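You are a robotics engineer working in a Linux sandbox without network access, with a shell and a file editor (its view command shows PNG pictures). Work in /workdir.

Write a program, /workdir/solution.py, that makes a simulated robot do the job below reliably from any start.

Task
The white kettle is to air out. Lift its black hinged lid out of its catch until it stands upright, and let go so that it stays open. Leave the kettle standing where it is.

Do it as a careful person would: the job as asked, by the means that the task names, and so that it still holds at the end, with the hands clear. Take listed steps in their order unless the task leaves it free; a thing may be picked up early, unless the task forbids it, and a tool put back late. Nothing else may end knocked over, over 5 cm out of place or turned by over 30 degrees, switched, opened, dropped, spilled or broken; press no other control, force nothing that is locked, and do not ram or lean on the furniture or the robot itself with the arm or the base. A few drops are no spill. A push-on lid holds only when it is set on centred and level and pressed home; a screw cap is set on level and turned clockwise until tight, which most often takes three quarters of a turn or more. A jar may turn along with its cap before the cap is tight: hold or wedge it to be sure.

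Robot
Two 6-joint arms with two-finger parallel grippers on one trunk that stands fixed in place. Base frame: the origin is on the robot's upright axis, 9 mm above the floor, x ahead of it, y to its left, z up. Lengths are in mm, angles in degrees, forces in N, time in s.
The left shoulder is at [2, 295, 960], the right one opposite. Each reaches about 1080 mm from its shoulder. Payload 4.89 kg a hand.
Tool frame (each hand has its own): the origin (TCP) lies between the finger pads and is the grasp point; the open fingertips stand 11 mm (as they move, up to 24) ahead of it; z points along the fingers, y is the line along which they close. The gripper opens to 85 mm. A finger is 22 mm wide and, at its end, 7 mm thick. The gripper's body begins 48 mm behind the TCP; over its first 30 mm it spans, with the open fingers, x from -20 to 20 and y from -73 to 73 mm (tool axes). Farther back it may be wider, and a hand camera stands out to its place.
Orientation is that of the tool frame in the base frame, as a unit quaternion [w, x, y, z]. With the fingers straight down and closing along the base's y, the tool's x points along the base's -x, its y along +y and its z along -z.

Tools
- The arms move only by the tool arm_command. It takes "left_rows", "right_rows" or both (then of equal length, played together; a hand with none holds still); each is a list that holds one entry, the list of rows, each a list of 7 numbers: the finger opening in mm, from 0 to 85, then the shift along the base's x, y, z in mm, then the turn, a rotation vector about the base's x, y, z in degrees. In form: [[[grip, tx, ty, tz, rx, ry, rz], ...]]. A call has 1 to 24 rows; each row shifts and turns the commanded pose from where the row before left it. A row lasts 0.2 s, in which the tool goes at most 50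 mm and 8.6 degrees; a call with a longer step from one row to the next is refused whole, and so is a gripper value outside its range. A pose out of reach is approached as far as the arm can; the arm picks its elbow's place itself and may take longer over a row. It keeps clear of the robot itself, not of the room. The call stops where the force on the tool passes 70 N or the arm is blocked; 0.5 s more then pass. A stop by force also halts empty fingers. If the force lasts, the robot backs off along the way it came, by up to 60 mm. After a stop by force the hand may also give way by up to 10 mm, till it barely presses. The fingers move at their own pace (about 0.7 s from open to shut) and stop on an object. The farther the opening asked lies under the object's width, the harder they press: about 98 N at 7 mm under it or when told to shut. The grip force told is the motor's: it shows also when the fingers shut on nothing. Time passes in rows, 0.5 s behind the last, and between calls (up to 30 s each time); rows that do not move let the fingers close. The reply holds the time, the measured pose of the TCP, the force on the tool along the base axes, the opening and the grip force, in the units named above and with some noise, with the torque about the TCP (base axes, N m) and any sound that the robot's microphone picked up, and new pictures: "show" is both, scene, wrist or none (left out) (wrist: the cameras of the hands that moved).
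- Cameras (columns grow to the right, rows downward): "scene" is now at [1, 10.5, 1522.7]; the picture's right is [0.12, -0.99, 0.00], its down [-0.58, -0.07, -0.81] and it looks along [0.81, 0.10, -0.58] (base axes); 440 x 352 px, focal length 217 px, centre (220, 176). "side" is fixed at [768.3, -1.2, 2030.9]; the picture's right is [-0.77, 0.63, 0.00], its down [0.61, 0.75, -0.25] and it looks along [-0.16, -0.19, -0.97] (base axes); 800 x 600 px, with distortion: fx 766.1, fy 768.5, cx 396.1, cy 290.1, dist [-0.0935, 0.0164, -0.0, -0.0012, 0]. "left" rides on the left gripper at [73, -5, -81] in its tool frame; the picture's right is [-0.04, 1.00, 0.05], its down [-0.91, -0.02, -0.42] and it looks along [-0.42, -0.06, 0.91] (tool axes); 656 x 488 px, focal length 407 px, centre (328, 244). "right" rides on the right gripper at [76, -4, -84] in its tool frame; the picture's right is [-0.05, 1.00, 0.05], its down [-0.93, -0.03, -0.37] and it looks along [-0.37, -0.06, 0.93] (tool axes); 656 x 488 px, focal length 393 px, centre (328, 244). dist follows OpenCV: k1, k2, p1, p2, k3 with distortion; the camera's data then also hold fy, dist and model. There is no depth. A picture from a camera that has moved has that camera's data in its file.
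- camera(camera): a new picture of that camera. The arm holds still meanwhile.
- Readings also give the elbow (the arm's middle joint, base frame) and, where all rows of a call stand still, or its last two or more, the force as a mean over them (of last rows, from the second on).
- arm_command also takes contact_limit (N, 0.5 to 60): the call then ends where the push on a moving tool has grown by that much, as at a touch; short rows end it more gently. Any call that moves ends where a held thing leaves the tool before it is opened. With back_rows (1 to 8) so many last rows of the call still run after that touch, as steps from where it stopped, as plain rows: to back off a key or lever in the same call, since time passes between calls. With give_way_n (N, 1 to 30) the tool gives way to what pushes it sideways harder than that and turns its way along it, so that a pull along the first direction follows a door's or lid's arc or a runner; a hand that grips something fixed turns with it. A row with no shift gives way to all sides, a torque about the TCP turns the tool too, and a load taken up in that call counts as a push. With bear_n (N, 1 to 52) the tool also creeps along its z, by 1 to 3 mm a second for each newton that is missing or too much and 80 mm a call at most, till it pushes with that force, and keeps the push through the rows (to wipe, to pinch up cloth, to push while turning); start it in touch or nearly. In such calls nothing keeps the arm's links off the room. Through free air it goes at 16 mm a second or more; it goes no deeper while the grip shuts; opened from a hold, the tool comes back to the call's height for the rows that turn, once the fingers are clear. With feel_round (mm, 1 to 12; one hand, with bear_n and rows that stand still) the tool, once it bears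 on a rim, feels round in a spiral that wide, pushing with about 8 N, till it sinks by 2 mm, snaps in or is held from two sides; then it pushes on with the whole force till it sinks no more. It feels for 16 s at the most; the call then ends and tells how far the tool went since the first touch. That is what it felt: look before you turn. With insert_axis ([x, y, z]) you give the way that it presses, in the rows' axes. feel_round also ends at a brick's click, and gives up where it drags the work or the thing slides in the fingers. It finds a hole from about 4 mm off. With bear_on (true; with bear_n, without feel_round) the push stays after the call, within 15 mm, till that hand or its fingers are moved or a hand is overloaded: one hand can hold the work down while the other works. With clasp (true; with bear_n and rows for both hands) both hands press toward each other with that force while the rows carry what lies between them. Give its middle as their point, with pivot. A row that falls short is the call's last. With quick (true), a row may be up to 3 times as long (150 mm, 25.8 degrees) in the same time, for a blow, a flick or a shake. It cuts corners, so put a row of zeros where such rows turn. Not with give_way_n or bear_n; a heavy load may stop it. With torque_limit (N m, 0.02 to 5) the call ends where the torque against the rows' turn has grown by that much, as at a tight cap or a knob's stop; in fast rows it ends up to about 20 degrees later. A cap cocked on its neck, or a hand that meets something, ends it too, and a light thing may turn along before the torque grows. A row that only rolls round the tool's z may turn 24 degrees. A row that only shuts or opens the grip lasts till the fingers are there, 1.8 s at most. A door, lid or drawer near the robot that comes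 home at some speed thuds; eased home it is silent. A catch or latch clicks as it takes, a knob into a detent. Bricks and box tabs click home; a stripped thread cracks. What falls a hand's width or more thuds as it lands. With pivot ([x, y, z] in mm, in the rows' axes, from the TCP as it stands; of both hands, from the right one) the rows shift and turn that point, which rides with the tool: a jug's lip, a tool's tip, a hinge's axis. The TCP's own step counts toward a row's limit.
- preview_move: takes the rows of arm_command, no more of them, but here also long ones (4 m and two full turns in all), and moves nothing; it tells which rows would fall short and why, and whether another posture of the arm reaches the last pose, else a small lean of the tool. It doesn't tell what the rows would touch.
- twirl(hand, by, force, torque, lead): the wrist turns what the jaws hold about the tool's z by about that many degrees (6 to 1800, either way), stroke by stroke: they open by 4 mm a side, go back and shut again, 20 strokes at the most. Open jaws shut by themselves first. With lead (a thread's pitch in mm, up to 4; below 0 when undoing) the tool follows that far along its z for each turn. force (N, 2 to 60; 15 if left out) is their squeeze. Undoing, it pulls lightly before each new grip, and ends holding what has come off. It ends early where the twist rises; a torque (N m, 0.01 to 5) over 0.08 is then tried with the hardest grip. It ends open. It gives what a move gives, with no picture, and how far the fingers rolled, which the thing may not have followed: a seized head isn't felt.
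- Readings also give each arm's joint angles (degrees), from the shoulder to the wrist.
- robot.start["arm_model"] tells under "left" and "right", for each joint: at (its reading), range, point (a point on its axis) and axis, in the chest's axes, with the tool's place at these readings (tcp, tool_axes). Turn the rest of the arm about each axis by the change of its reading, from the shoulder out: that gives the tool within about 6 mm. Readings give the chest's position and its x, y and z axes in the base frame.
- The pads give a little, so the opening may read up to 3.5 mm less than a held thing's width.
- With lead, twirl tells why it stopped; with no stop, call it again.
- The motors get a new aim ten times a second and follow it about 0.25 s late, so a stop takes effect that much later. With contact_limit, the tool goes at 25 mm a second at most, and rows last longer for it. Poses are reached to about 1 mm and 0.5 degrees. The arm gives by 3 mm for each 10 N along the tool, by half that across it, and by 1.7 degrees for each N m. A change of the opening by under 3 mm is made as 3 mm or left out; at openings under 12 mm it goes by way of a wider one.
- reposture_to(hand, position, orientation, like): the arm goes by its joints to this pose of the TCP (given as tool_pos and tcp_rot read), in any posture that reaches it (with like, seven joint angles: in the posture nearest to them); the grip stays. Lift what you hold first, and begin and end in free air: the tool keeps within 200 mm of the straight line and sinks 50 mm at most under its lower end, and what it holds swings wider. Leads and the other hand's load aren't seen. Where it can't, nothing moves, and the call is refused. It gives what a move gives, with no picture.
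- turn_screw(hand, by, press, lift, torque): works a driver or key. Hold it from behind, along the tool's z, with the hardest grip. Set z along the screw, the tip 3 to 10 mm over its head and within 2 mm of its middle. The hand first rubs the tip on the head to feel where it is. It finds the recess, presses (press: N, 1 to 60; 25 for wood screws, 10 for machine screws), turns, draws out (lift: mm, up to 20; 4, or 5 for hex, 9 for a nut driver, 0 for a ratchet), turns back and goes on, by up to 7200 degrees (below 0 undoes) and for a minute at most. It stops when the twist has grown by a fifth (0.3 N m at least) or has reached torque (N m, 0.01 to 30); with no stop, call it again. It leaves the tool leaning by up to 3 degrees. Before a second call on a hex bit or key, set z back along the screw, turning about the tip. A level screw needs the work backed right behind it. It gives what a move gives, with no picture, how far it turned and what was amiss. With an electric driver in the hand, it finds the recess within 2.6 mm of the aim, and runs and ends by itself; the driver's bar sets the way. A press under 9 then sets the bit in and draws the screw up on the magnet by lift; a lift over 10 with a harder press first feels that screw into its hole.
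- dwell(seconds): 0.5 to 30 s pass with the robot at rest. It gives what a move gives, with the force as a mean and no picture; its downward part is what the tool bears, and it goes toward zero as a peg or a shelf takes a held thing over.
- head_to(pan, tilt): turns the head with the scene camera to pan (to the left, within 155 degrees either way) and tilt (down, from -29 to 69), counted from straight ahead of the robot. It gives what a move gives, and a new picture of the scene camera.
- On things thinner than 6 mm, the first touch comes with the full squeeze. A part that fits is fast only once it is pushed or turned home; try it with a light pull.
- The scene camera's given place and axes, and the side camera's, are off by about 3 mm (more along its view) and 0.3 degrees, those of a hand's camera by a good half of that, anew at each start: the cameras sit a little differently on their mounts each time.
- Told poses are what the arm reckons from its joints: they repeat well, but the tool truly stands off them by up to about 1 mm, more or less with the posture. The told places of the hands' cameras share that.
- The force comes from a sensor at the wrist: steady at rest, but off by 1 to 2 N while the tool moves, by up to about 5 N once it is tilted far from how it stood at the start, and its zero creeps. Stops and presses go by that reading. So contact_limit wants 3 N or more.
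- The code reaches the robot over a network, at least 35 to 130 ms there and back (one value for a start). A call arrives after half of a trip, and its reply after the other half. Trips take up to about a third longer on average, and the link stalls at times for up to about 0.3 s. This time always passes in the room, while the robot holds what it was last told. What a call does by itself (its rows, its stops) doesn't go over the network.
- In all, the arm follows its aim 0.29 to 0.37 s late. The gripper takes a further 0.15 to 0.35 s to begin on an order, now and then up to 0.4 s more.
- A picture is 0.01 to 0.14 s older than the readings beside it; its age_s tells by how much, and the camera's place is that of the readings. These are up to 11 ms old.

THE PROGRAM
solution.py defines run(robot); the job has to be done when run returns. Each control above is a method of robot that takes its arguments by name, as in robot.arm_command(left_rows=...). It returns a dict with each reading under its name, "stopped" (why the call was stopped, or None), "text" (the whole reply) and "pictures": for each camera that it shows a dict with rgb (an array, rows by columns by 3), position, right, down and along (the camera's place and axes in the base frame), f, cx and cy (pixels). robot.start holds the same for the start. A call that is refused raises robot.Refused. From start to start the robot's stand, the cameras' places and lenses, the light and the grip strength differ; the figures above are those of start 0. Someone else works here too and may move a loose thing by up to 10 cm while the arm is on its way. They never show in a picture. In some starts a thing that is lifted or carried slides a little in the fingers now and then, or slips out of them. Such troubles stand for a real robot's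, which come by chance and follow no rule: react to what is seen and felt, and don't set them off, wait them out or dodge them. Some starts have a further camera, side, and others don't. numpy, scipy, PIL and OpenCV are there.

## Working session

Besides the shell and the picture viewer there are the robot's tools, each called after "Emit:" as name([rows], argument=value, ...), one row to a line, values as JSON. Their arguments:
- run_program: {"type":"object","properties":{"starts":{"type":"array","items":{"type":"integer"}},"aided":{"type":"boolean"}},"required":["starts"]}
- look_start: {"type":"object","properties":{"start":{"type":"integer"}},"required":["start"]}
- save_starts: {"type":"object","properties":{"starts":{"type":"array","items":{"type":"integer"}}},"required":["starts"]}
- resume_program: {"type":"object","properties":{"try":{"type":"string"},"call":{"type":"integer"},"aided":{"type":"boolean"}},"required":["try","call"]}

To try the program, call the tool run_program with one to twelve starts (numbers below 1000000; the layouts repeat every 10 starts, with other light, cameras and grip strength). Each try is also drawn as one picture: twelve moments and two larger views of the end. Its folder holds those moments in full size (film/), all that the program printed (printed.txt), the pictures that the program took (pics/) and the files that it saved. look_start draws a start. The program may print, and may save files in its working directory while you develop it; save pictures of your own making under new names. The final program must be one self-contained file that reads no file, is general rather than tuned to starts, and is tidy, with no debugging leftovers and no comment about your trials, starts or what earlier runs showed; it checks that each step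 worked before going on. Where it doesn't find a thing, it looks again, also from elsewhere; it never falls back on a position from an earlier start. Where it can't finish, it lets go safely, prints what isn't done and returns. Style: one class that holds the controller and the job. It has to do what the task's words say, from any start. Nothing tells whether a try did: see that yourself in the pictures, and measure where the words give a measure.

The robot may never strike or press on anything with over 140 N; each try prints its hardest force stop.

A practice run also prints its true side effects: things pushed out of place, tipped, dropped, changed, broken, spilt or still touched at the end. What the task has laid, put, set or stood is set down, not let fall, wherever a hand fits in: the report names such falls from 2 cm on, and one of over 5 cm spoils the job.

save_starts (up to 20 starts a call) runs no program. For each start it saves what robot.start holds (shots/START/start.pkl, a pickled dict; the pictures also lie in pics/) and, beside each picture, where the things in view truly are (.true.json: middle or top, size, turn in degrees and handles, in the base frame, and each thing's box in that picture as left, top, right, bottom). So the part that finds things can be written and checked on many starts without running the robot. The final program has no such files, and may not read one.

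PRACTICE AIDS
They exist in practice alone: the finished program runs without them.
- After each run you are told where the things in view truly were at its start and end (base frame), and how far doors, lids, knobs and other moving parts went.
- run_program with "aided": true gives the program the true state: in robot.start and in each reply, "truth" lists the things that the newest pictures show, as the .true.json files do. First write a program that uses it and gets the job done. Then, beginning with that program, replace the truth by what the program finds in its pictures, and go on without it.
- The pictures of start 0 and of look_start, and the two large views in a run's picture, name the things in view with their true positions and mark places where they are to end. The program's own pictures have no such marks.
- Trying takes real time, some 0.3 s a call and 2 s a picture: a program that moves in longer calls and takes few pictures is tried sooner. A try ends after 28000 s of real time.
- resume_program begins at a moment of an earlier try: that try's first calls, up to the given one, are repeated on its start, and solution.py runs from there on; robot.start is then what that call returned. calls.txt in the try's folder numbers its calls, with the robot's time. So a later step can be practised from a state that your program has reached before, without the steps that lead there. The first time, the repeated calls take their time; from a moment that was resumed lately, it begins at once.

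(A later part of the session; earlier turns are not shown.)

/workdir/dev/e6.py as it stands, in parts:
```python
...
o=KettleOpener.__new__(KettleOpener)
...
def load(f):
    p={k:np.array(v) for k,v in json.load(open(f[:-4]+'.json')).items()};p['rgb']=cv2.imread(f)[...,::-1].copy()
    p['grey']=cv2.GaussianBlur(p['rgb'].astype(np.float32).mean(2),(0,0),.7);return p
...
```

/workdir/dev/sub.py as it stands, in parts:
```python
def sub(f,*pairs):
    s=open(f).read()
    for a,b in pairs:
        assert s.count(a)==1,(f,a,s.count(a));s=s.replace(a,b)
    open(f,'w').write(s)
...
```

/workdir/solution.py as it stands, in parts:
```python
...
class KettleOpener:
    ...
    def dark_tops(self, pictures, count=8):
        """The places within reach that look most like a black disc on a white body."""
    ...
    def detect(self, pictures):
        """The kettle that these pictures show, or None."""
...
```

```bash
cd /workdir && sed -n 312,378p solution.py; awk 'length>100{print FILENAME": "FNR": "length}' solution.py; python3 -m pyflakes solution.py 2>&1 | head; for c in $(grep -oE '^[A-Z_, ]+ =' solution.py | tr -d '=,' ); do n=$(grep -cw $c solution.py); [ $n -lt 2 ] && echo unused $c; done; grep -n "def " solution.py | awk '{print $3}' | cut -d'(' -f1 | while read f; do [ -n "$f" ] && n=$(grep -cw "$f" solution.py) && [ $n -lt 2 ] && echo unused $f; done
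```

```text
        """Looks across an outline, so many mm either way, for the step from dark to light.

        Gives the steps' pixels, the outline's normals in the picture, how many mm outside the
        outline the steps lie, and their contrast."""
        pixels = self.project(picture, points)
        normals = self.project(picture, points + outward) - pixels
        offsets = np.arange(-reach - 2, reach + 2.1, 0.25)
        line = self.brightness(picture, pixels[:, None] + offsets[:, None] * normals[:, None])
        rise = np.nan_to_num(line[:, 12:-4] - line[:, 4:-12])
        contrast = np.nan_to_num(np.log((10 + line[:, 16:]) / (10 + line[:, :-16])))
        offsets = offsets[8:-8]
        best = np.argmax(rise * np.clip(contrast, 0, 0.5) / (1 + (offsets / reach) ** 2), 1)
        return (pixels + offsets[best, None] * normals, unit(normals), offsets[best],
                contrast[np.arange(len(best)), best])

    def matches(self, picture, kettle, reach):
        """How well each point of the lid's outline, and of the handle's, lies on an edge."""
        eye = picture["position"]
        points, outward, on_lid = self.outline(seen_from(kettle, eye), eye)
        _, _, offsets, contrast = self.edges(picture, points, outward, reach)
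        match = np.clip(contrast / 0.35, 0, 1) * np.exp(-(2 * offsets / reach) ** 2)
        return match[on_lid], match[~on_lid]

    def agreement(self, pictures, kettle, reach=5.0):
        """The shares of the lid's outline and of the handle's that the pictures bear out."""
        parts = zip(*(self.matches(picture, kettle, reach) for picture in pictures))
        return [np.sum(match) / max(len(match), 20) for match in map(np.concatenate, parts)]

    def refine(self, pictures, kettle, level_known=False):
        """Moves the kettle's model until its outline lies on the pictures' edges."""
        nudges = np.diag(Kettle(1, 1, not level_known, 1, 0.01, 0, len(pictures) > 1))
        damping, restraint = 0.3 * np.eye(7), np.diag(Kettle(0, 0, 0, 0, scale=3, offset=1.5))
        for reach in (14, 10, 7, 5, 4, 3, 3):
            slopes = [damping, restraint]
            misses = [np.zeros(7), -restraint @ kettle._replace(scale=100 * (kettle.scale - 1))]
            for picture in pictures:
                eye = picture["position"]
                seen = seen_from(kettle, eye)
                points, outward, _ = self.outline(seen, eye)
                found, normals, offsets, contrast = self.edges(picture, points, outward, reach)
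                trust = np.clip(contrast / 0.5, 0, 1) * np.clip(1 - (offsets / reach) ** 2, 0, 1)
                normals = normals * trust[:, None]
                pixels = self.project(picture, points)
                own = (points - seen[:3]) @ turn(UP, seen.yaw) / seen.scale
                moved = [self.project(picture, place(seen_from(Kettle(*nudged), eye), own))
                         for nudged in kettle + nudges]
                slopes.append(np.sum((moved - pixels) * normals, 2).T)
                misses.append(np.sum((found - pixels) * normals, 1))
            step = np.linalg.lstsq(np.vstack(slopes), np.concatenate(misses), rcond=None)[0]
            kettle = Kettle(*(kettle + step @ nudges))
        return kettle

    def detect(self, pictures):
        """The kettle that these pictures show, or None."""
        best, best_score = None, 0.45
        for spot in self.dark_tops(pictures):
            turned = [Kettle(*spot, yaw) for yaw in range(-180, 180, 8)]
            turned.sort(key=lambda guess: -self.agreement(pictures, guess, reach=16)[1])
            for guess in turned[:3]:
                kettle = self.refine(pictures, self.refine(pictures, guess))
                lid, handle = self.agreement(pictures, kettle)
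                if np.sqrt(lid * handle) > best_score and abs(kettle.scale - 1) < 0.12:
                    best, best_score = kettle, np.sqrt(lid * handle)
            if best_score > 0.75:
                break
        return best

solution.py: 427: 101
python3.13: No module named pyflakes
unused back,
unused __init__
```

```bash
cd /workdir && sed -n 420,432p solution.py && cat dev/sub.py && cat dev/mk.sh && grep -n "roll / 60" dev/p4_plan.py
```

```text
            margins = np.minimum(margins, spare)
        balls, body = self.hand_balls(OPEN_AT_KNOB), self.kettle_balls(kettle)
        grasps = []
        for i in np.flatnonzero(margins > 0):
            _, pitch, roll = choices[i]
            room = self.gap(self.carried(balls, end.pos[i], end.rot[i]), body)
            skew = abs(rot[i, :, 1] @ hinge_of(kettle)[1])
            worth = min(margins[i], room - 5, 20) / 2.5 - 2 * skew - abs(pitch - 33) / 12 - roll / 60
            if room > 5:
                grasps.append(Grasp(hand, Pose(pos[i], rot[i]), worth))
        return grasps

    def spout_holds(self, hand, kettle):
def sub(f,*pairs):
    s=open(f).read()
    for a,b in pairs:
        assert s.count(a)==1,(f,a,s.count(a));s=s.replace(a,b)
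    open(f,'w').write(s)
def between(f,a,b,new):
    s=open(f).read();i=s.index(a);j=s.index(b,i);open(f,'w').write(s[:i]+new+s[j:])
cd /workdir; cat dev/p1_head.py dev/p2_ctrl.py dev/p3_see.py dev/p4_plan.py dev/p5_job.py "$@" > solution.py; python3 -c "import solution"
49:            worth = min(margins[i], room - 5, 20) / 2.5 - 2 * skew - abs(pitch - 33) / 12 - roll / 60
```

```bash
cd /workdir && python3 - <<'E'
import sys; sys.path.insert(0,'dev')
from sub import sub
sub('dev/p4_plan.py',("""            worth = min(margins[i], room - 5, 20) / 2.5 - 2 * skew - abs(pitch - 33) / 12 - roll / 60
""","""            awkward = 2 * skew + abs(pitch - 33) / 12 + roll / 60
            worth = min(margins[i], room - 5, 20) / 2.5 - awkward
"""))
E
sh dev/mk.sh && awk 'length>100' solution.py; tail -3 solution.py; cp solution.py dev/solution_v1.py
```

```text
def run(robot):
    KettleOpener(robot).run()
```

Emit:
run_program(starts=[1050,2051,3052,4053,5054,6055,7056,8057,9058,10059])

```text
start 1050: the program ran to its end; ended at 110 s after 59 calls; force stops 0; side effects: none; picture: runs/018_start1050/film.png
truly, at the start (base frame, mm): kettle lid middle [893.0, -104.0, 1105.0], turned to -0.0 degrees (shut 0.0, open 82.0)
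truly, at the end (base frame, mm): kettle lid middle [858.0, -139.0, 1163.0], turned to 82.0 degrees (shut 0.0, open 82.0); kettle middle [873.0, -123.0, 1004.0], turned -135.0 degrees; kettle switch middle [788.0, -72.0, 928.0], turned to 0.0 degrees (shut 0.0, open 14.0); mug middle [1144.0, -98.0, 1454.0], turned -83.0 degrees; mug middle [1141.0, -265.0, 1454.0], turned -89.0 degrees; sponge middle [923.0, -325.0, 923.0]
truly, parts that move: kettle lid turns from 0 (shut) to 82 (open) degrees: -0 at the start, -0 to 82 on the way, 82 at the end; kettle switch turns from 0 (shut) to 14 (open) degrees: -0 at the start, -0 to -0 on the way, 0 at the end; dishwasher program dial turns from 0 (shut) to 240 (open) degrees: 0 at the start, 0 to 0 on the way, 0 at the end
Done: the lid stands open and the hands are clear.

start 2051: the program ran to its end; ended at 103 s after 58 calls; force stops 0; side effects: none; picture: runs/018_start2051/film.png
truly, at the start (base frame, mm): kettle lid middle [913.0, 4.0, 1107.0], turned to -0.0 degrees (shut 0.0, open 82.0)
truly, at the end (base frame, mm): kettle lid middle [920.0, -45.0, 1165.0], turned to 82.0 degrees (shut 0.0, open 82.0); kettle middle [917.0, -23.0, 1007.0], turned -82.0 degrees; kettle switch middle [824.0, -60.0, 931.0], turned to 0.0 degrees (shut 0.0, open 14.0); mug middle [1176.0, -59.0, 1457.0], turned -111.0 degrees
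truly, parts that move: kettle lid turns from 0 (shut) to 82 (open) degrees: -0 at the start, -0 to 82 on the way, 82 at the end; kettle switch turns from 0 (shut) to 14 (open) degrees: -0 at the start, -0 to -0 on the way, 0 at the end; dishwasher program dial turns from 0 (shut) to 240 (open) degrees: 0 at the start, 0 to 0 on the way, 0 at the end
Done: the lid stands open and the hands are clear.

start 3052: the program ran to its end; ended at 106 s after 61 calls; force stops 0; side effects: none; picture: runs/018_start3052/film.png
truly, at the start (base frame, mm): kettle lid middle [840.0, -112.0, 1109.0], turned to -0.0 degrees (shut 0.0, open 82.0)
truly, at the end (base frame, mm): kettle lid middle [835.0, -163.0, 1167.0], turned to 81.8 degrees (shut 0.0, open 82.0); kettle middle [837.0, -142.0, 1008.0], turned -95.0 degrees; kettle switch middle [738.0, -156.0, 932.0], turned to 0.0 degrees (shut 0.0, open 14.0); mug middle [1114.0, -123.0, 1458.0], turned -46.0 degrees; sponge middle [882.0, -326.0, 927.0]
truly, parts that move: kettle lid turns from 0 (shut) to 82 (open) degrees: -0 at the start, -0 to 82 on the way, 81.8 at the end; kettle switch turns from 0 (shut) to 14 (open) degrees: -0 at the start, -0 to -0 on the way, 0 at the end; dishwasher program dial turns from 0 (shut) to 240 (open) degrees: 0 at the start, 0 to 0 on the way, 0 at the end; kitchen scale tare button slides from 0 (shut) to 2 (open) mm: -0 at the start, -0 to -0 on the way, -0 at the end
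Done: the lid stands open and the hands are clear.

start 4053: the program ran to its end; ended at 103 s after 61 calls; force stops 0; side effects: none; picture: runs/018_start4053/film.png
truly, at the start (base frame, mm): kettle lid middle [942.0, -44.0, 1106.0], turned to -0.0 degrees (shut 0.0, open 82.0)
truly, at the end (base frame, mm): kettle lid middle [912.0, -84.0, 1164.0], turned to 81.8 degrees (shut 0.0, open 82.0); kettle middle [924.0, -67.0, 1005.0], turned -126.0 degrees; kettle switch middle [832.0, -29.0, 930.0], turned to 0.0 degrees (shut 0.0, open 14.0); mug middle [1143.0, -188.0, 1456.0], turned -149.0 degrees; mug middle [1184.0, -27.0, 1456.0], turned -60.0 degrees; hand towel middle [1158.0, 122.0, 1523.0], its own corners [[1049.0, 170.0, 1352.0], [1273.0, 91.0, 1345.0], [1266.0, 93.0, 1373.0], [1043.0, 166.0, 1388.0]], 8% lying open
truly, parts that move: kettle lid turns from 0 (shut) to 82 (open) degrees: -0 at the start, -0 to 82 on the way, 81.8 at the end; kettle switch turns from 0 (shut) to 14 (open) degrees: -0 at the start, -0 to -0 on the way, 0 at the end; dishwasher program dial turns from 0 (shut) to 240 (open) degrees: 0 at the start, 0 to 0 on the way, 0 at the end
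Done: the lid stands open and the hands are clear.

start 5054: the program ran to its end; ended at 104 s after 61 calls; force stops 0; side effects: none; picture: runs/018_start5054/film.png
truly, at the start (base frame, mm): kettle lid middle [912.0, 84.0, 1117.0], turned to -0.0 degrees (shut 0.0, open 82.0)
truly, at the end (base frame, mm): kettle lid middle [896.0, 37.0, 1174.0], turned to 81.9 degrees (shut 0.0, open 82.0); kettle middle [902.0, 57.0, 1016.0], turned -108.0 degrees; kettle switch middle [803.0, 65.0, 940.0], turned to 0.0 degrees (shut 0.0, open 14.0); mug middle [1144.0, 81.0, 1466.0], turned -69.0 degrees
truly, parts that move: kettle lid turns from 0 (shut) to 82 (open) degrees: -0 at the start, -0 to 82 on the way, 81.9 at the end; kettle switch turns from 0 (shut) to 14 (open) degrees: -0 at the start, -0 to -0 on the way, 0 at the end; dishwasher program dial turns from 0 (shut) to 240 (open) degrees: 0 at the start, 0 to 0 on the way, 0 at the end
Done: the lid stands open and the hands are clear.

start 6055: the program ran to its end; ended at 103 s after 58 calls; force stops 0; side effects: none; picture: runs/018_start6055/film.png
truly, at the start (base frame, mm): kettle lid middle [898.0, 42.0, 1115.0], turned to -0.0 degrees (shut 0.0, open 82.0)
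truly, at the end (base frame, mm): kettle lid middle [874.0, -2.0, 1173.0], turned to 82.0 degrees (shut 0.0, open 82.0); kettle middle [884.0, 17.0, 1014.0], turned -119.0 degrees; kettle switch middle [788.0, 43.0, 938.0], turned to 0.0 degrees (shut 0.0, open 14.0); sponge middle [935.0, -201.0, 933.0]
truly, parts that move: kettle lid turns from 0 (shut) to 82 (open) degrees: -0 at the start, -0 to 82 on the way, 82 at the end; kettle switch turns from 0 (shut) to 14 (open) degrees: -0 at the start, -0 to -0 on the way, 0 at the end; dishwasher program dial turns from 0 (shut) to 240 (open) degrees: 0 at the start, 0 to 0 on the way, 0 at the end
Done: the lid stands open and the hands are clear.

start 7056: the program ran to its end; ended at 118 s after 63 calls; force stops 0; side effects: none; picture: runs/018_start7056/film.png
truly, at the start (base frame, mm): kettle lid middle [923.0, 11.0, 1121.0], turned to -0.0 degrees (shut 0.0, open 82.0)
truly, at the end (base frame, mm): kettle lid middle [953.0, -29.0, 1179.0], turned to 81.9 degrees (shut 0.0, open 82.0); kettle middle [940.0, -12.0, 1021.0], turned -53.0 degrees; kettle switch middle [876.0, -89.0, 945.0], turned to 0.0 degrees (shut 0.0, open 14.0); mug middle [1166.0, -41.0, 1471.0], turned -78.0 degrees; mug middle [1166.0, -209.0, 1471.0], turned -70.0 degrees
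truly, parts that move: kettle lid turns from 0 (shut) to 82 (open) degrees: -0 at the start, -0 to 82 on the way, 81.9 at the end; kettle switch turns from 0 (shut) to 14 (open) degrees: -0 at the start, -0 to -0 on the way, 0 at the end; dishwasher program dial turns from 0 (shut) to 240 (open) degrees: 0 at the start, 0 to 0 on the way, 0 at the end
Done: the lid stands open and the hands are clear.

start 8057: the program ran to its end; ended at 108 s after 61 calls; force stops 0; side effects: none; picture: runs/018_start8057/film.png
truly, at the start (base frame, mm): kettle lid middle [872.0, 113.0, 1115.0], turned to -0.0 degrees (shut 0.0, open 82.0)
truly, at the end (base frame, mm): kettle lid middle [841.0, 74.0, 1172.0], turned to 81.9 degrees (shut 0.0, open 82.0); kettle middle [854.0, 91.0, 1014.0], turned -129.0 degrees; kettle switch middle [764.0, 133.0, 938.0], turned to 0.0 degrees (shut 0.0, open 14.0); mug middle [1107.0, 78.0, 1464.0], turned -121.0 degrees
truly, parts that move: kettle lid turns from 0 (shut) to 82 (open) degrees: -0 at the start, -0 to 82 on the way, 81.9 at the end; kettle switch turns from 0 (shut) to 14 (open) degrees: -0 at the start, -0 to -0 on the way, 0 at the end; dishwasher program dial turns from 0 (shut) to 240 (open) degrees: 0 at the start, 0 to 0 on the way, 0 at the end
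Done: the lid stands open and the hands are clear.

start 9058: the program ran to its end; ended at 109 s after 60 calls; force stops 0; side effects: none; picture: runs/018_start9058/film.png
truly, at the start (base frame, mm): kettle lid middle [912.0, 18.0, 1112.0], turned to -0.0 degrees (shut 0.0, open 82.0)
truly, at the end (base frame, mm): kettle lid middle [934.0, -27.0, 1169.0], turned to 82.0 degrees (shut 0.0, open 82.0); kettle middle [924.0, -8.0, 1011.0], turned -64.0 degrees; kettle switch middle [848.0, -72.0, 935.0], turned to 0.0 degrees (shut 0.0, open 14.0); mug middle [1163.0, 74.0, 1461.0], turned -55.0 degrees
truly, parts that move: kettle lid turns from 0 (shut) to 82 (open) degrees: -0 at the start, -0 to 82 on the way, 82 at the end; kettle switch turns from 0 (shut) to 14 (open) degrees: -0 at the start, -0 to -0 on the way, 0 at the end; dishwasher program dial turns from 0 (shut) to 240 (open) degrees: 0 at the start, 0 to 0 on the way, 0 at the end
Done: the lid stands open and the hands are clear.

start 10059: the program ran to its end; ended at 101 s after 60 calls; force stops 0; side effects: none; picture: runs/018_start10059/film.png
truly, at the start (base frame, mm): kettle lid middle [904.0, 82.0, 1107.0], turned to -0.0 degrees (shut 0.0, open 82.0)
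truly, at the end (base frame, mm): kettle lid middle [899.0, 33.0, 1165.0], turned to 81.8 degrees (shut 0.0, open 82.0); kettle middle [901.0, 55.0, 1006.0], turned -96.0 degrees; kettle switch middle [802.0, 40.0, 930.0], turned to 0.0 degrees (shut 0.0, open 14.0); mug middle [1155.0, -7.0, 1456.0], turned -113.0 degrees; mug middle [1147.0, 173.0, 1456.0], turned -132.0 degrees; sponge middle [962.0, -150.0, 925.0]
truly, parts that move: kettle lid turns from 0 (shut) to 82 (open) degrees: -0 at the start, -0 to 82 on the way, 81.8 at the end; kettle switch turns from 0 (shut) to 14 (open) degrees: -0 at the start, -0 to -0 on the way, 0 at the end; dishwasher program dial turns from 0 (shut) to 240 (open) degrees: 0 at the start, 0 to 0 on the way, 0 at the end
Done: the lid stands open and the hands are clear.
```

View /workdir/runs/018_start7056/film.png

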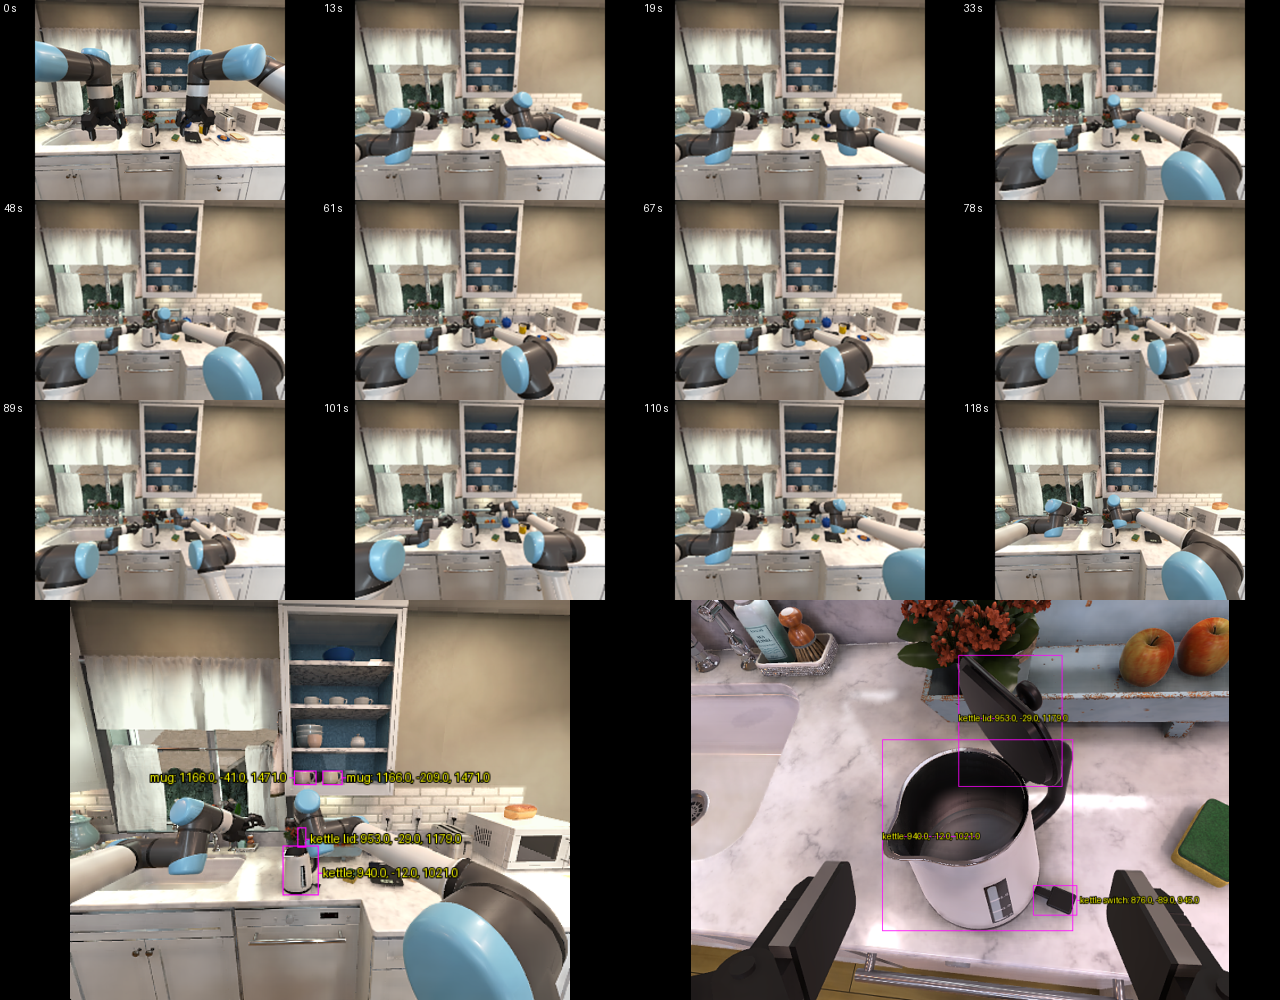

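View /workdir/runs/018_start1050/film.png

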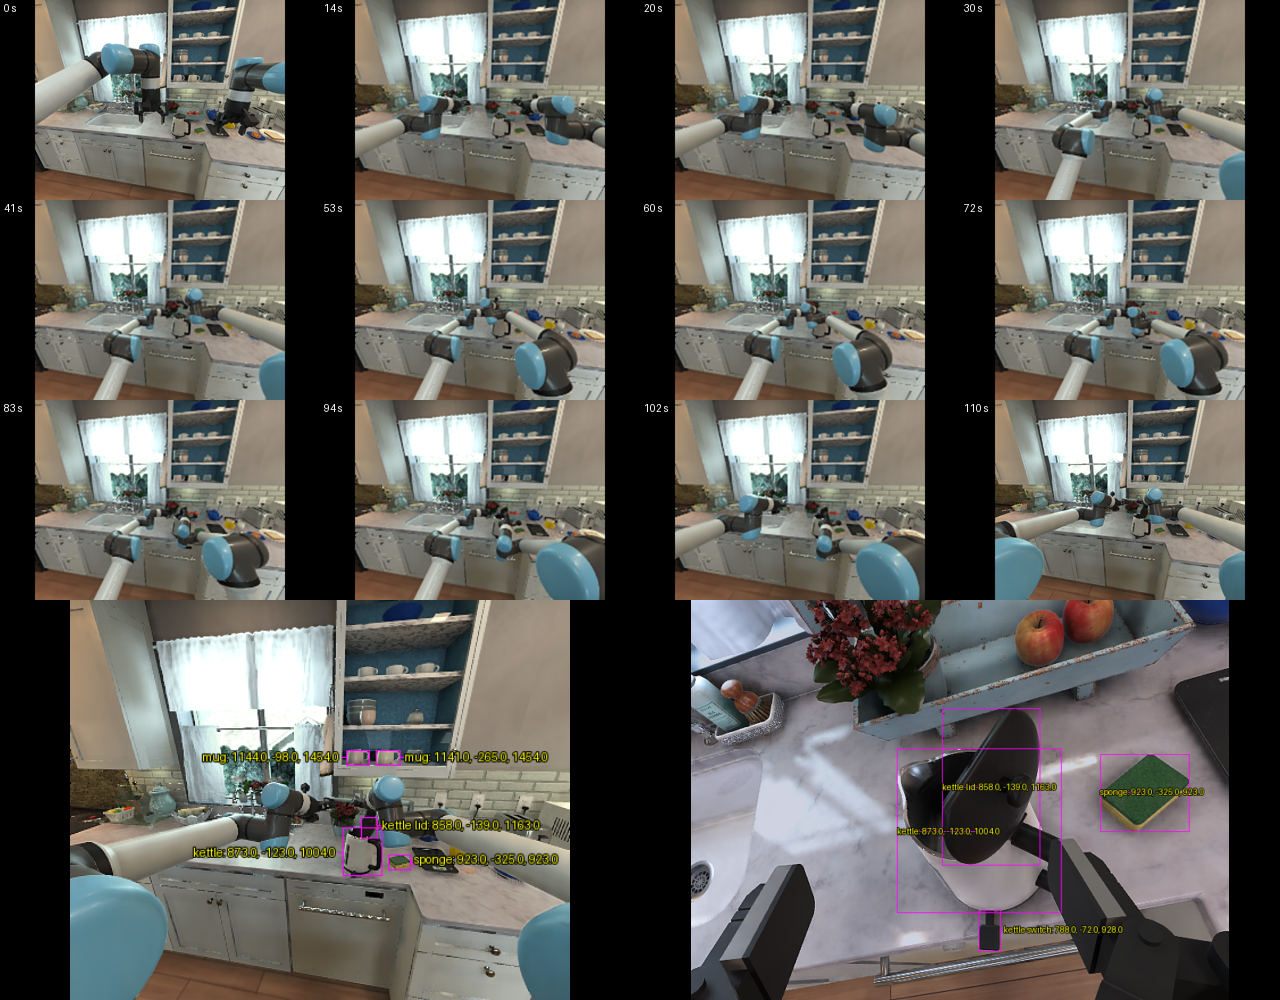

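```bash
cd /workdir && cmp solution.py dev/solution_v1.py && echo same; cat runs/018_*/printed.txt
```

```text
same
Done: the lid stands open and the hands are clear.
Done: the lid stands open and the hands are clear.
Done: the lid stands open and the hands are clear.
Done: the lid stands open and the hands are clear.
Done: the lid stands open and the hands are clear.
Done: the lid stands open and the hands are clear.
Done: the lid stands open and the hands are clear.
Done: the lid stands open and the hands are clear.
Done: the lid stands open and the hands are clear.
Done: the lid stands open and the hands are clear.
```

Emit:
run_program(starts=[111110,222221,333332,444443,555554,666665,777776,888887,999998,123459,654323,314156])

```text
start 111110: the program ran to its end; ended at 107 s after 60 calls; force stops 0; side effects: none; picture: runs/019_start111110/film.png
truly, at the start (base frame, mm): kettle lid middle [893.0, -104.0, 1105.0], turned to -0.0 degrees (shut 0.0, open 82.0)
truly, at the end (base frame, mm): kettle lid middle [858.0, -139.0, 1163.0], turned to 81.8 degrees (shut 0.0, open 82.0); kettle middle [873.0, -123.0, 1004.0], turned -135.0 degrees; kettle switch middle [787.0, -72.0, 928.0], turned to 0.0 degrees (shut 0.0, open 14.0); mug middle [1144.0, -98.0, 1454.0], turned -83.0 degrees; mug middle [1141.0, -265.0, 1454.0], turned -89.0 degrees; sponge middle [923.0, -325.0, 923.0]
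truly, parts that move: kettle lid turns from 0 (shut) to 82 (open) degrees: -0 at the start, -0 to 82 on the way, 81.8 at the end; kettle switch turns from 0 (shut) to 14 (open) degrees: -0 at the start, -0 to -0 on the way, 0 at the end; dishwasher program dial turns from 0 (shut) to 240 (open) degrees: 0 at the start, 0 to 0 on the way, 0 at the end
solution.py:57: RuntimeWarning: invalid value encountered in divide
  return v / np.linalg.norm(v, axis=-1, keepdims=True)
Done: the lid stands open and the hands are clear.

start 222221: the program ran to its end; ended at 106 s after 60 calls; force stops 0; side effects: none; picture: runs/019_start222221/film.png
truly, at the start (base frame, mm): kettle lid middle [913.0, 5.0, 1107.0], turned to -0.0 degrees (shut 0.0, open 82.0)
truly, at the end (base frame, mm): kettle lid middle [920.0, -44.0, 1165.0], turned to 81.8 degrees (shut 0.0, open 82.0); kettle middle [917.0, -23.0, 1007.0], turned -82.0 degrees; kettle switch middle [824.0, -60.0, 931.0], turned to 0.0 degrees (shut 0.0, open 14.0); mug middle [1176.0, -58.0, 1457.0], turned -111.0 degrees
truly, parts that move: kettle lid turns from 0 (shut) to 82 (open) degrees: -0 at the start, -0 to 82 on the way, 81.8 at the end; kettle switch turns from 0 (shut) to 14 (open) degrees: -0 at the start, -0 to -0 on the way, 0 at the end; dishwasher program dial turns from 0 (shut) to 240 (open) degrees: 0 at the start, 0 to 0 on the way, 0 at the end
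Done: the lid stands open and the hands are clear.

start 333332: the program ran to its end; ended at 115 s after 68 calls; force stops 0; side effects: none; picture: runs/019_start333332/film.png
truly, at the start (base frame, mm): kettle lid middle [840.0, -112.0, 1109.0], turned to -0.0 degrees (shut 0.0, open 82.0)
truly, at the end (base frame, mm): kettle lid middle [836.0, -161.0, 1167.0], turned to 81.8 degrees (shut 0.0, open 82.0); kettle middle [837.0, -140.0, 1008.0], turned -95.0 degrees; kettle switch middle [739.0, -154.0, 932.0], turned to 0.0 degrees (shut 0.0, open 14.0); mug middle [1114.0, -123.0, 1458.0], turned -46.0 degrees; sponge middle [882.0, -326.0, 927.0]
truly, parts that move: kettle lid turns from 0 (shut) to 82 (open) degrees: -0 at the start, -0 to 82 on the way, 81.8 at the end; kettle switch turns from 0 (shut) to 14 (open) degrees: -0 at the start, -0 to -0 on the way, 0 at the end; dishwasher program dial turns from 0 (shut) to 240 (open) degrees: 0 at the start, 0 to 0 on the way, 0 at the end; kitchen scale tare button slides from 0 (shut) to 2 (open) mm: -0 at the start, -0 to -0 on the way, -0 at the end
Done: the lid stands open and the hands are clear.

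start 444443: the program ran to its end; ended at 111 s after 60 calls; force stops 0; side effects: none; picture: runs/019_start444443/film.png
truly, at the start (base frame, mm): kettle lid middle [942.0, -44.0, 1106.0], turned to -0.0 degrees (shut 0.0, open 82.0)
truly, at the end (base frame, mm): kettle lid middle [913.0, -84.0, 1164.0], turned to 81.9 degrees (shut 0.0, open 82.0); kettle middle [925.0, -67.0, 1005.0], turned -126.0 degrees; kettle switch middle [833.0, -29.0, 930.0], turned to 0.0 degrees (shut 0.0, open 14.0); mug middle [1142.0, -188.0, 1456.0], turned -149.0 degrees; mug middle [1184.0, -27.0, 1456.0], turned -60.0 degrees
truly, parts that move: kettle lid turns from 0 (shut) to 82 (open) degrees: -0 at the start, -0 to 82 on the way, 81.9 at the end; kettle switch turns from 0 (shut) to 14 (open) degrees: -0 at the start, -0 to -0 on the way, 0 at the end; dishwasher program dial turns from 0 (shut) to 240 (open) degrees: 0 at the start, 0 to 0 on the way, 0 at the end
Done: the lid stands open and the hands are clear.

start 555554: the program ran to its end; ended at 109 s after 60 calls; force stops 0; side effects: none; picture: runs/019_start555554/film.png
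truly, at the start (base frame, mm): kettle lid middle [912.0, 84.0, 1117.0], turned to -0.0 degrees (shut 0.0, open 82.0)
truly, at the end (base frame, mm): kettle lid middle [896.0, 36.0, 1174.0], turned to 81.9 degrees (shut 0.0, open 82.0); kettle middle [902.0, 57.0, 1016.0], turned -108.0 degrees; kettle switch middle [803.0, 65.0, 940.0], turned to 0.0 degrees (shut 0.0, open 14.0); mug middle [1144.0, 81.0, 1466.0], turned -69.0 degrees
truly, parts that move: kettle lid turns from 0 (shut) to 82 (open) degrees: -0 at the start, -0 to 82 on the way, 81.9 at the end; kettle switch turns from 0 (shut) to 14 (open) degrees: -0 at the start, -0 to -0 on the way, 0 at the end; dishwasher program dial turns from 0 (shut) to 240 (open) degrees: 0 at the start, 0 to 0 on the way, 0 at the end
Done: the lid stands open and the hands are clear.

start 666665: the program ran to its end; ended at 107 s after 59 calls; force stops 0; side effects: none; picture: runs/019_start666665/film.png
truly, at the start (base frame, mm): kettle lid middle [898.0, 42.0, 1115.0], turned to -0.0 degrees (shut 0.0, open 82.0)
truly, at the end (base frame, mm): kettle lid middle [875.0, -2.0, 1173.0], turned to 81.9 degrees (shut 0.0, open 82.0); kettle middle [885.0, 18.0, 1014.0], turned -119.0 degrees; kettle switch middle [789.0, 43.0, 938.0], turned to 0.0 degrees (shut 0.0, open 14.0); sponge middle [935.0, -201.0, 933.0]
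truly, parts that move: kettle lid turns from 0 (shut) to 82 (open) degrees: -0 at the start, -0 to 82 on the way, 81.9 at the end; kettle switch turns from 0 (shut) to 14 (open) degrees: -0 at the start, -0 to -0 on the way, 0 at the end; dishwasher program dial turns from 0 (shut) to 240 (open) degrees: 0 at the start, 0 to 0 on the way, 0 at the end
Done: the lid stands open and the hands are clear.

start 777776: the program ran to its end; ended at 117 s after 60 calls; force stops 0; side effects: none; picture: runs/019_start777776/film.png
truly, at the start (base frame, mm): kettle lid middle [923.0, 11.0, 1121.0], turned to -0.0 degrees (shut 0.0, open 82.0)
truly, at the end (base frame, mm): kettle lid middle [953.0, -30.0, 1179.0], turned to 82.0 degrees (shut 0.0, open 82.0); kettle middle [940.0, -13.0, 1021.0], turned -54.0 degrees; kettle switch middle [876.0, -89.0, 945.0], turned to 0.0 degrees (shut 0.0, open 14.0); mug middle [1166.0, -41.0, 1471.0], turned -78.0 degrees
truly, parts that move: kettle lid turns from 0 (shut) to 82 (open) degrees: -0 at the start, -0 to 82 on the way, 82 at the end; kettle switch turns from 0 (shut) to 14 (open) degrees: -0 at the start, -0 to -0 on the way, 0 at the end; dishwasher program dial turns from 0 (shut) to 240 (open) degrees: 0 at the start, 0 to 0 on the way, 0 at the end
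Done: the lid stands open and the hands are clear.

start 888887: the program ran to its end; ended at 104 s after 59 calls; force stops 0; side effects: none; picture: runs/019_start888887/film.png
truly, at the start (base frame, mm): kettle lid middle [872.0, 113.0, 1115.0], turned to -0.0 degrees (shut 0.0, open 82.0)
truly, at the end (base frame, mm): kettle lid middle [840.0, 74.0, 1172.0], turned to 81.9 degrees (shut 0.0, open 82.0); kettle middle [853.0, 91.0, 1014.0], turned -129.0 degrees; kettle switch middle [763.0, 133.0, 938.0], turned to 0.0 degrees (shut 0.0, open 14.0); mug middle [1107.0, 78.0, 1464.0], turned -121.0 degrees
truly, parts that move: kettle lid turns from 0 (shut) to 82 (open) degrees: -0 at the start, -0 to 82 on the way, 81.9 at the end; kettle switch turns from 0 (shut) to 14 (open) degrees: -0 at the start, -0 to -0 on the way, 0 at the end; dishwasher program dial turns from 0 (shut) to 240 (open) degrees: 0 at the start, 0 to 0 on the way, 0 at the end
Done: the lid stands open and the hands are clear.

start 999998: the program ran to its end; ended at 112 s after 63 calls; force stops 0; side effects: none; picture: runs/019_start999998/film.png
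truly, at the start (base frame, mm): kettle lid middle [912.0, 18.0, 1112.0], turned to -0.0 degrees (shut 0.0, open 82.0)
truly, at the end (base frame, mm): kettle lid middle [937.0, -26.0, 1169.0], turned to 81.8 degrees (shut 0.0, open 82.0); kettle middle [926.0, -7.0, 1011.0], turned -62.0 degrees; kettle switch middle [852.0, -73.0, 935.0], turned to 0.0 degrees (shut 0.0, open 14.0); mug middle [1163.0, 74.0, 1461.0], turned -55.0 degrees
truly, parts that move: kettle lid turns from 0 (shut) to 82 (open) degrees: -0 at the start, -0 to 82 on the way, 81.8 at the end; kettle switch turns from 0 (shut) to 14 (open) degrees: -0 at the start, -0 to -0 on the way, 0 at the end; dishwasher program dial turns from 0 (shut) to 240 (open) degrees: 0 at the start, 0 to 0 on the way, 0 at the end
Done: the lid stands open and the hands are clear.

start 123459: the program ran to its end; ended at 101 s after 58 calls; force stops 0; side effects: none; picture: runs/019_start123459/film.png
truly, at the start (base frame, mm): kettle lid middle [904.0, 82.0, 1107.0], turned to -0.0 degrees (shut 0.0, open 82.0)
truly, at the end (base frame, mm): kettle lid middle [900.0, 33.0, 1165.0], turned to 82.0 degrees (shut 0.0, open 82.0); kettle middle [901.0, 54.0, 1006.0], turned -95.0 degrees; kettle switch middle [803.0, 40.0, 930.0], turned to 0.0 degrees (shut 0.0, open 14.0); mug middle [1155.0, -7.0, 1456.0], turned -113.0 degrees; mug middle [1147.0, 173.0, 1456.0], turned -132.0 degrees
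truly, parts that move: kettle lid turns from 0 (shut) to 82 (open) degrees: -0 at the start, -0 to 82 on the way, 82 at the end; kettle switch turns from 0 (shut) to 14 (open) degrees: -0 at the start, -0 to -0 on the way, 0 at the end; dishwasher program dial turns from 0 (shut) to 240 (open) degrees: 0 at the start, 0 to 0 on the way, 0 at the end
Done: the lid stands open and the hands are clear.

start 654323: the program ran to its end; ended at 108 s after 62 calls; force stops 0; side effects: none; picture: runs/019_start654323/film.png
truly, at the start (base frame, mm): kettle lid middle [942.0, -44.0, 1106.0], turned to -0.0 degrees (shut 0.0, open 82.0)
truly, at the end (base frame, mm): kettle lid middle [914.0, -84.0, 1164.0], turned to 81.9 degrees (shut 0.0, open 82.0); kettle middle [926.0, -66.0, 1005.0], turned -126.0 degrees; kettle switch middle [833.0, -29.0, 930.0], turned to 0.0 degrees (shut 0.0, open 14.0); mug middle [1143.0, -188.0, 1456.0], turned -149.0 degrees; mug middle [1184.0, -27.0, 1456.0], turned -60.0 degrees
truly, parts that move: kettle lid turns from 0 (shut) to 82 (open) degrees: -0 at the start, -0 to 82 on the way, 81.9 at the end; kettle switch turns from 0 (shut) to 14 (open) degrees: -0 at the start, -0 to -0 on the way, 0 at the end; dishwasher program dial turns from 0 (shut) to 240 (open) degrees: 0 at the start, 0 to 0 on the way, 0 at the end
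Done: the lid stands open and the hands are clear.

start 314156: the program ran to its end; ended at 111 s after 59 calls; force stops 0; side effects: none; picture: runs/019_start314156/film.png
truly, at the start (base frame, mm): kettle lid middle [923.0, 11.0, 1121.0], turned to -0.0 degrees (shut 0.0, open 82.0)
truly, at the end (base frame, mm): kettle lid middle [954.0, -29.0, 1179.0], turned to 82.0 degrees (shut 0.0, open 82.0); kettle middle [940.0, -12.0, 1021.0], turned -53.0 degrees; kettle switch middle [877.0, -89.0, 945.0], turned to 0.0 degrees (shut 0.0, open 14.0); mug middle [1166.0, -41.0, 1471.0], turned -78.0 degrees
truly, parts that move: kettle lid turns from 0 (shut) to 82 (open) degrees: -0 at the start, -0 to 82 on the way, 82 at the end; kettle switch turns from 0 (shut) to 14 (open) degrees: -0 at the start, -0 to -0 on the way, 0 at the end; dishwasher program dial turns from 0 (shut) to 240 (open) degrees: 0 at the start, 0 to 0 on the way, 0 at the end
Done: the lid stands open and the hands are clear.
```

```bash
cd /workdir && ls runs/019_start111110/pics; cat dev/e6.py; grep -n camera runs/019_start111110/calls.txt; for f in runs/019_start111110/pics/*.json; do echo $f; cat $f | tr -d '\n ' | cut -c1-200; echo; done
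```

```text
000_left.json
000_left.png
000_right.json
000_right.png
000_scene.json
000_scene.png
000_side.json
000_side.png
009_right.json
009_right.png
010_left.json
010_left.png
016_right.json
016_right.png
018_left.json
018_left.png
020_right.json
020_right.png
030_right.json
030_right.png
076_right.json
076_right.png
077_left.json
077_left.png
import sys,glob,json,re,time;sys.path[:0]=['.']
from solution import *
from multiprocessing import Pool
np.set_printoptions(precision=2,suppress=True,linewidth=200)
o=KettleOpener.__new__(KettleOpener)
L=[(893,-104,1105,-44.6),(913,4,1107,7.4),(840,-112,1109,-5),(942,-44,1106,-36),(912,84,1117,-18.6),(898,42,1115,-29.4),(923,11,1121,36),(872,113,1115,-38.8),(912,18,1112,26),(904,82,1107,-6)]
def load(f):
    p={k:np.array(v) for k,v in json.load(open(f[:-4]+'.json')).items()};p['rgb']=cv2.imread(f)[...,::-1].copy()
    p['grey']=cv2.GaussianBlur(p['rgb'].astype(np.float32).mean(2),(0,0),.7);return p
def truth(n):
    k=Kettle(*L[n%10]);return Kettle(*place(k,[0,2,0]),k.yaw)
def pairs(d):
    R=sorted(glob.glob(d+'/pics/*_right.png'))[1:];out=[]
    for r in R:
        l=d+'/pics/%03d_left.png'%(int(r.split('/')[-1][:3])+1)
        if not glob.glob(l):l=d+'/pics/%03d_left.png'%(int(r.split('/')[-1][:3])+2)
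        if glob.glob(l):out.append((r,l))
    return out
def f(d):
    n=int(d.split('start')[1]);t=truth(n);P=pairs(d);s=d[5:];rows=[]
    for pr in P[:2]:
        p=[load(x) for x in pr];k=o.detect(p)
        if not k:s+=' NONE';rows.append([99]*7);continue
        e=np.array(k)-t;rows.append(np.r_[e[:4],o.agreement(p,k),o.agreement(p,o.refine(p,k._replace(lid=82.)))[0]])
    p=[load(x) for x in P[-1]];seen=o.detect(p)
    up=[o.agreement(p,o.refine(p,g._replace(lid=82.)))[0] if g else 0 for g in(seen,k)]
    p=[load(P[1][0])];q=o.refine(p,k._replace(z=t.z),level_known=True)
    return s,np.r_[rows[0],rows[1],up,k.offset,(np.array(q)-t)[:2],o.agreement(p,q)]
if __name__=='__main__':
    D={d.split('start')[1]:d for d in sorted(glob.glob('runs/0*')) if d[5:8]>='011' and d[5:8] not in('014','017')}
    with Pool(2) as P:R=P.map(f,list(D.values()))
    for s,r in R:print('%-12s'%s,*['%5.1f'%v if i%7<4 and i<14 else '%.2f'%v for i,v in enumerate(r)])
    A=np.array([r for _,r in R]);print(A.mean(0),A.std(0),A.min(0),A.max(0),sep='\n')
7:7 17.7 s camera
8:8 17.9 s camera
13:13 24.5 s camera
14:14 24.7 s camera
16:16 28.7 s camera
24:24 43.1 s camera
59:59 107.1 s camera
60:60 107.3 s camera
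runs/019_start111110/pics/000_left.json
{"position":[298.6,96.9,1376.1],"right":[0.0233,0.9994,-0.0244],"down":[0.9281,-0.0125,0.3722],"along":[0.3716,-0.0313,-0.9278],"f":414.1,"cx":328.0,"cy":244.0,"age_s":0.017}

runs/019_start111110/pics/000_right.json
{"position":[250.7,-206.4,1399.7],"right":[-0.0965,0.9951,-0.0214],"down":[0.8886,0.0959,0.4487],"along":[0.4485,0.0242,-0.8934],"f":424.0,"cx":328.0,"cy":244.0,"age_s":0.04}

runs/019_start111110/pics/000_scene.json
{"position":[2.2,-6.1,1524.8],"right":[-0.0689,-0.9976,0.0],"down":[-0.5628,0.0389,-0.8257],"along":[0.8237,-0.0569,-0.5642],"f":174.3,"cx":220.0,"cy":176.0,"age_s":0.043}

runs/019_start111110/pics/000_side.json
{"position":[862.6,21.6,2002.2],"right":[-0.2914,0.9566,0.0],"down":[0.9002,0.2743,-0.3383],"along":[-0.3236,-0.0986,-0.941],"f":575.4,"cx":396.8,"cy":298.3,"fy":577.3,"dist":[-0.0555,0.0281,-0.0001,0

runs/019_start111110/pics/009_right.json
{"position":[573.8,-228.7,1415.4],"right":[0.2314,-0.8942,-0.3834],"down":[-0.7453,0.0903,-0.6605],"along":[0.6253,0.4386,-0.6456],"f":424.0,"cx":328.0,"cy":244.0,"age_s":0.021}

runs/019_start111110/pics/010_left.json
{"position":[574.4,228.6,1414.0],"right":[-0.2321,-0.8936,0.384],"down":[-0.7479,-0.0885,-0.6579],"along":[0.6219,-0.4399,-0.6479],"f":414.1,"cx":328.0,"cy":244.0,"age_s":0.034}

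runs/019_start111110/pics/016_right.json
{"position":[740.2,-145.7,1380.6],"right":[0.0392,-0.9901,-0.1346],"down":[-0.8745,0.0312,-0.4839],"along":[0.4833,0.1367,-0.8648],"f":424.0,"cx":328.0,"cy":244.0,"age_s":0.017}

runs/019_start111110/pics/018_left.json
{"position":[704.6,124.1,1371.1],"right":[-0.446,-0.8127,0.3751],"down":[-0.7605,0.123,-0.6376],"along":[0.472,-0.5696,-0.6729],"f":414.1,"cx":328.0,"cy":244.0,"age_s":0.02}

runs/019_start111110/pics/020_right.json
{"position":[740.1,-145.7,1380.7],"right":[0.0393,-0.9901,-0.1347],"down":[-0.8746,0.0312,-0.484],"along":[0.4834,0.1368,-0.8647],"f":424.0,"cx":328.0,"cy":244.0,"age_s":0.04}

runs/019_start111110/pics/030_right.json
{"position":[739.5,-145.6,1381.1],"right":[0.0394,-0.9901,-0.1344],"down":[-0.8744,0.0309,-0.4841],"along":[0.4835,0.1366,-0.8647],"f":424.0,"cx":328.0,"cy":244.0,"age_s":0.026}

runs/019_start111110/pics/076_right.json
{"position":[742.0,-144.0,1382.9],"right":[0.0319,-0.9918,-0.1234],"down":[-0.8748,0.0321,-0.4835],"along":[0.4835,0.1233,-0.8666],"f":424.0,"cx":328.0,"cy":244.0,"age_s":0.047}

runs/019_start111110/pics/077_left.json
{"position":[705.2,123.4,1372.6],"right":[-0.4483,-0.8128,0.3718],"down":[-0.7588,0.1262,-0.639],"along":[0.4725,-0.5686,-0.6734],"f":414.1,"cx":328.0,"cy":244.0,"age_s":0.04}
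```

```bash
cd /workdir && cat > dev/e7.py <<'E'
import sys,warnings,traceback;sys.path[:0]=['.','dev']
from e6 import *
warnings.simplefilter('error')
p=[load('runs/019_start111110/pics/'+x) for x in('076_right.png','077_left.png')]
try: print(len(o.dark_tops(p)), o.detect(p))
except Exception: print(traceback.format_exc()[-520:])
E
echo before; python3 dev/e7.py
python3 - <<'E'
import sys; sys.path.insert(0,'dev')
from sub import sub
sub('dev/p1_head.py',("return v / np.linalg.norm(v, axis=-1, keepdims=True)","return v / np.maximum(np.linalg.norm(v, axis=-1, keepdims=True), 1e-9)"))
E
sh dev/mk.sh; echo after; python3 dev/e7.py; diff solution.py dev/solution_v1.py; cp solution.py dev/solution_v2.py
```

```text
before
Traceback (most recent call last):
  File "/workdir/dev/e7.py", line 5, in <module>
    try: print(len(o.dark_tops(p)), o.detect(p))
                   ~~~~~~~~~~~^^^
  File "/workdir/solution.py", line 271, in dark_tops
    facing = unit((picture["position"] - spots) * [1, 1, 0])
  File "/workdir/solution.py", line 57, in unit
    return v / np.linalg.norm(v, axis=-1, keepdims=True)
           ~~^~~~~~~~~~~~~~~~~~~~~~~~~~~~~~~~~~~~~~~~~~~
RuntimeWarning: invalid value encountered in divide

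after
8 Kettle(x=np.float64(892.2920375885147), y=np.float64(-105.87402038855248), z=np.float64(1101.4350130401053), yaw=np.float64(-43.4971752579567), scale=np.float64(0.9960797068361608), lid=np.float64(0.0), offset=np.float64(-1.069483089548228))
57c57
<     return v / np.maximum(np.linalg.norm(v, axis=-1, keepdims=True), 1e-9)
---
>     return v / np.linalg.norm(v, axis=-1, keepdims=True)Exception ignored in: <_io.FileIO name='runs/019_start111110/pics/076_right.json' mode='rb' closefd=True>
Traceback (most recent call last):
  File "/workdir/dev/e6.py", line 8, in load
    p={k:np.array(v) for k,v in json.load(open(f[:-4]+'.json')).items()};p['rgb']=cv2.imread(f)[...,::-1].copy()
ResourceWarning: unclosed file <_io.TextIOWrapper name='runs/019_start111110/pics/076_right.json' mode='r' encoding='UTF-8'>
Exception ignored in: <_io.FileIO name='runs/019_start111110/pics/077_left.json' mode='rb' closefd=True>
Traceback (most recent call last):
  File "/workdir/dev/e6.py", line 8, in load
    p={k:np.array(v) for k,v in json.load(open(f[:-4]+'.json')).items()};p['rgb']=cv2.imread(f)[...,::-1].copy()
ResourceWarning: unclosed file <_io.TextIOWrapper name='runs/019_start111110/pics/077_left.json' mode='r' encoding='UTF-8'>
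Exception ignored in: <_io.FileIO name='runs/019_start111110/pics/076_right.json' mode='rb' closefd=True>
Traceback (most recent call last):
  File "/workdir/dev/e6.py", line 8, in load
    p={k:np.array(v) for k,v in json.load(open(f[:-4]+'.json')).items()};p['rgb']=cv2.imread(f)[...,::-1].copy()
ResourceWarning: unclosed file <_io.TextIOWrapper name='runs/019_start111110/pics/076_right.json' mode='r' encoding='UTF-8'>
Exception ignored in: <_io.FileIO name='runs/019_start111110/pics/077_left.json' mode='rb' closefd=True>
Traceback (most recent call last):
  File "/workdir/dev/e6.py", line 8, in load
    p={k:np.array(v) for k,v in json.load(open(f[:-4]+'.json')).items()};p['rgb']=cv2.imread(f)[...,::-1].copy()
ResourceWarning: unclosed file <_io.TextIOWrapper name='runs/019_start111110/pics/077_left.json' mode='r' encoding='UTF-8'>
```

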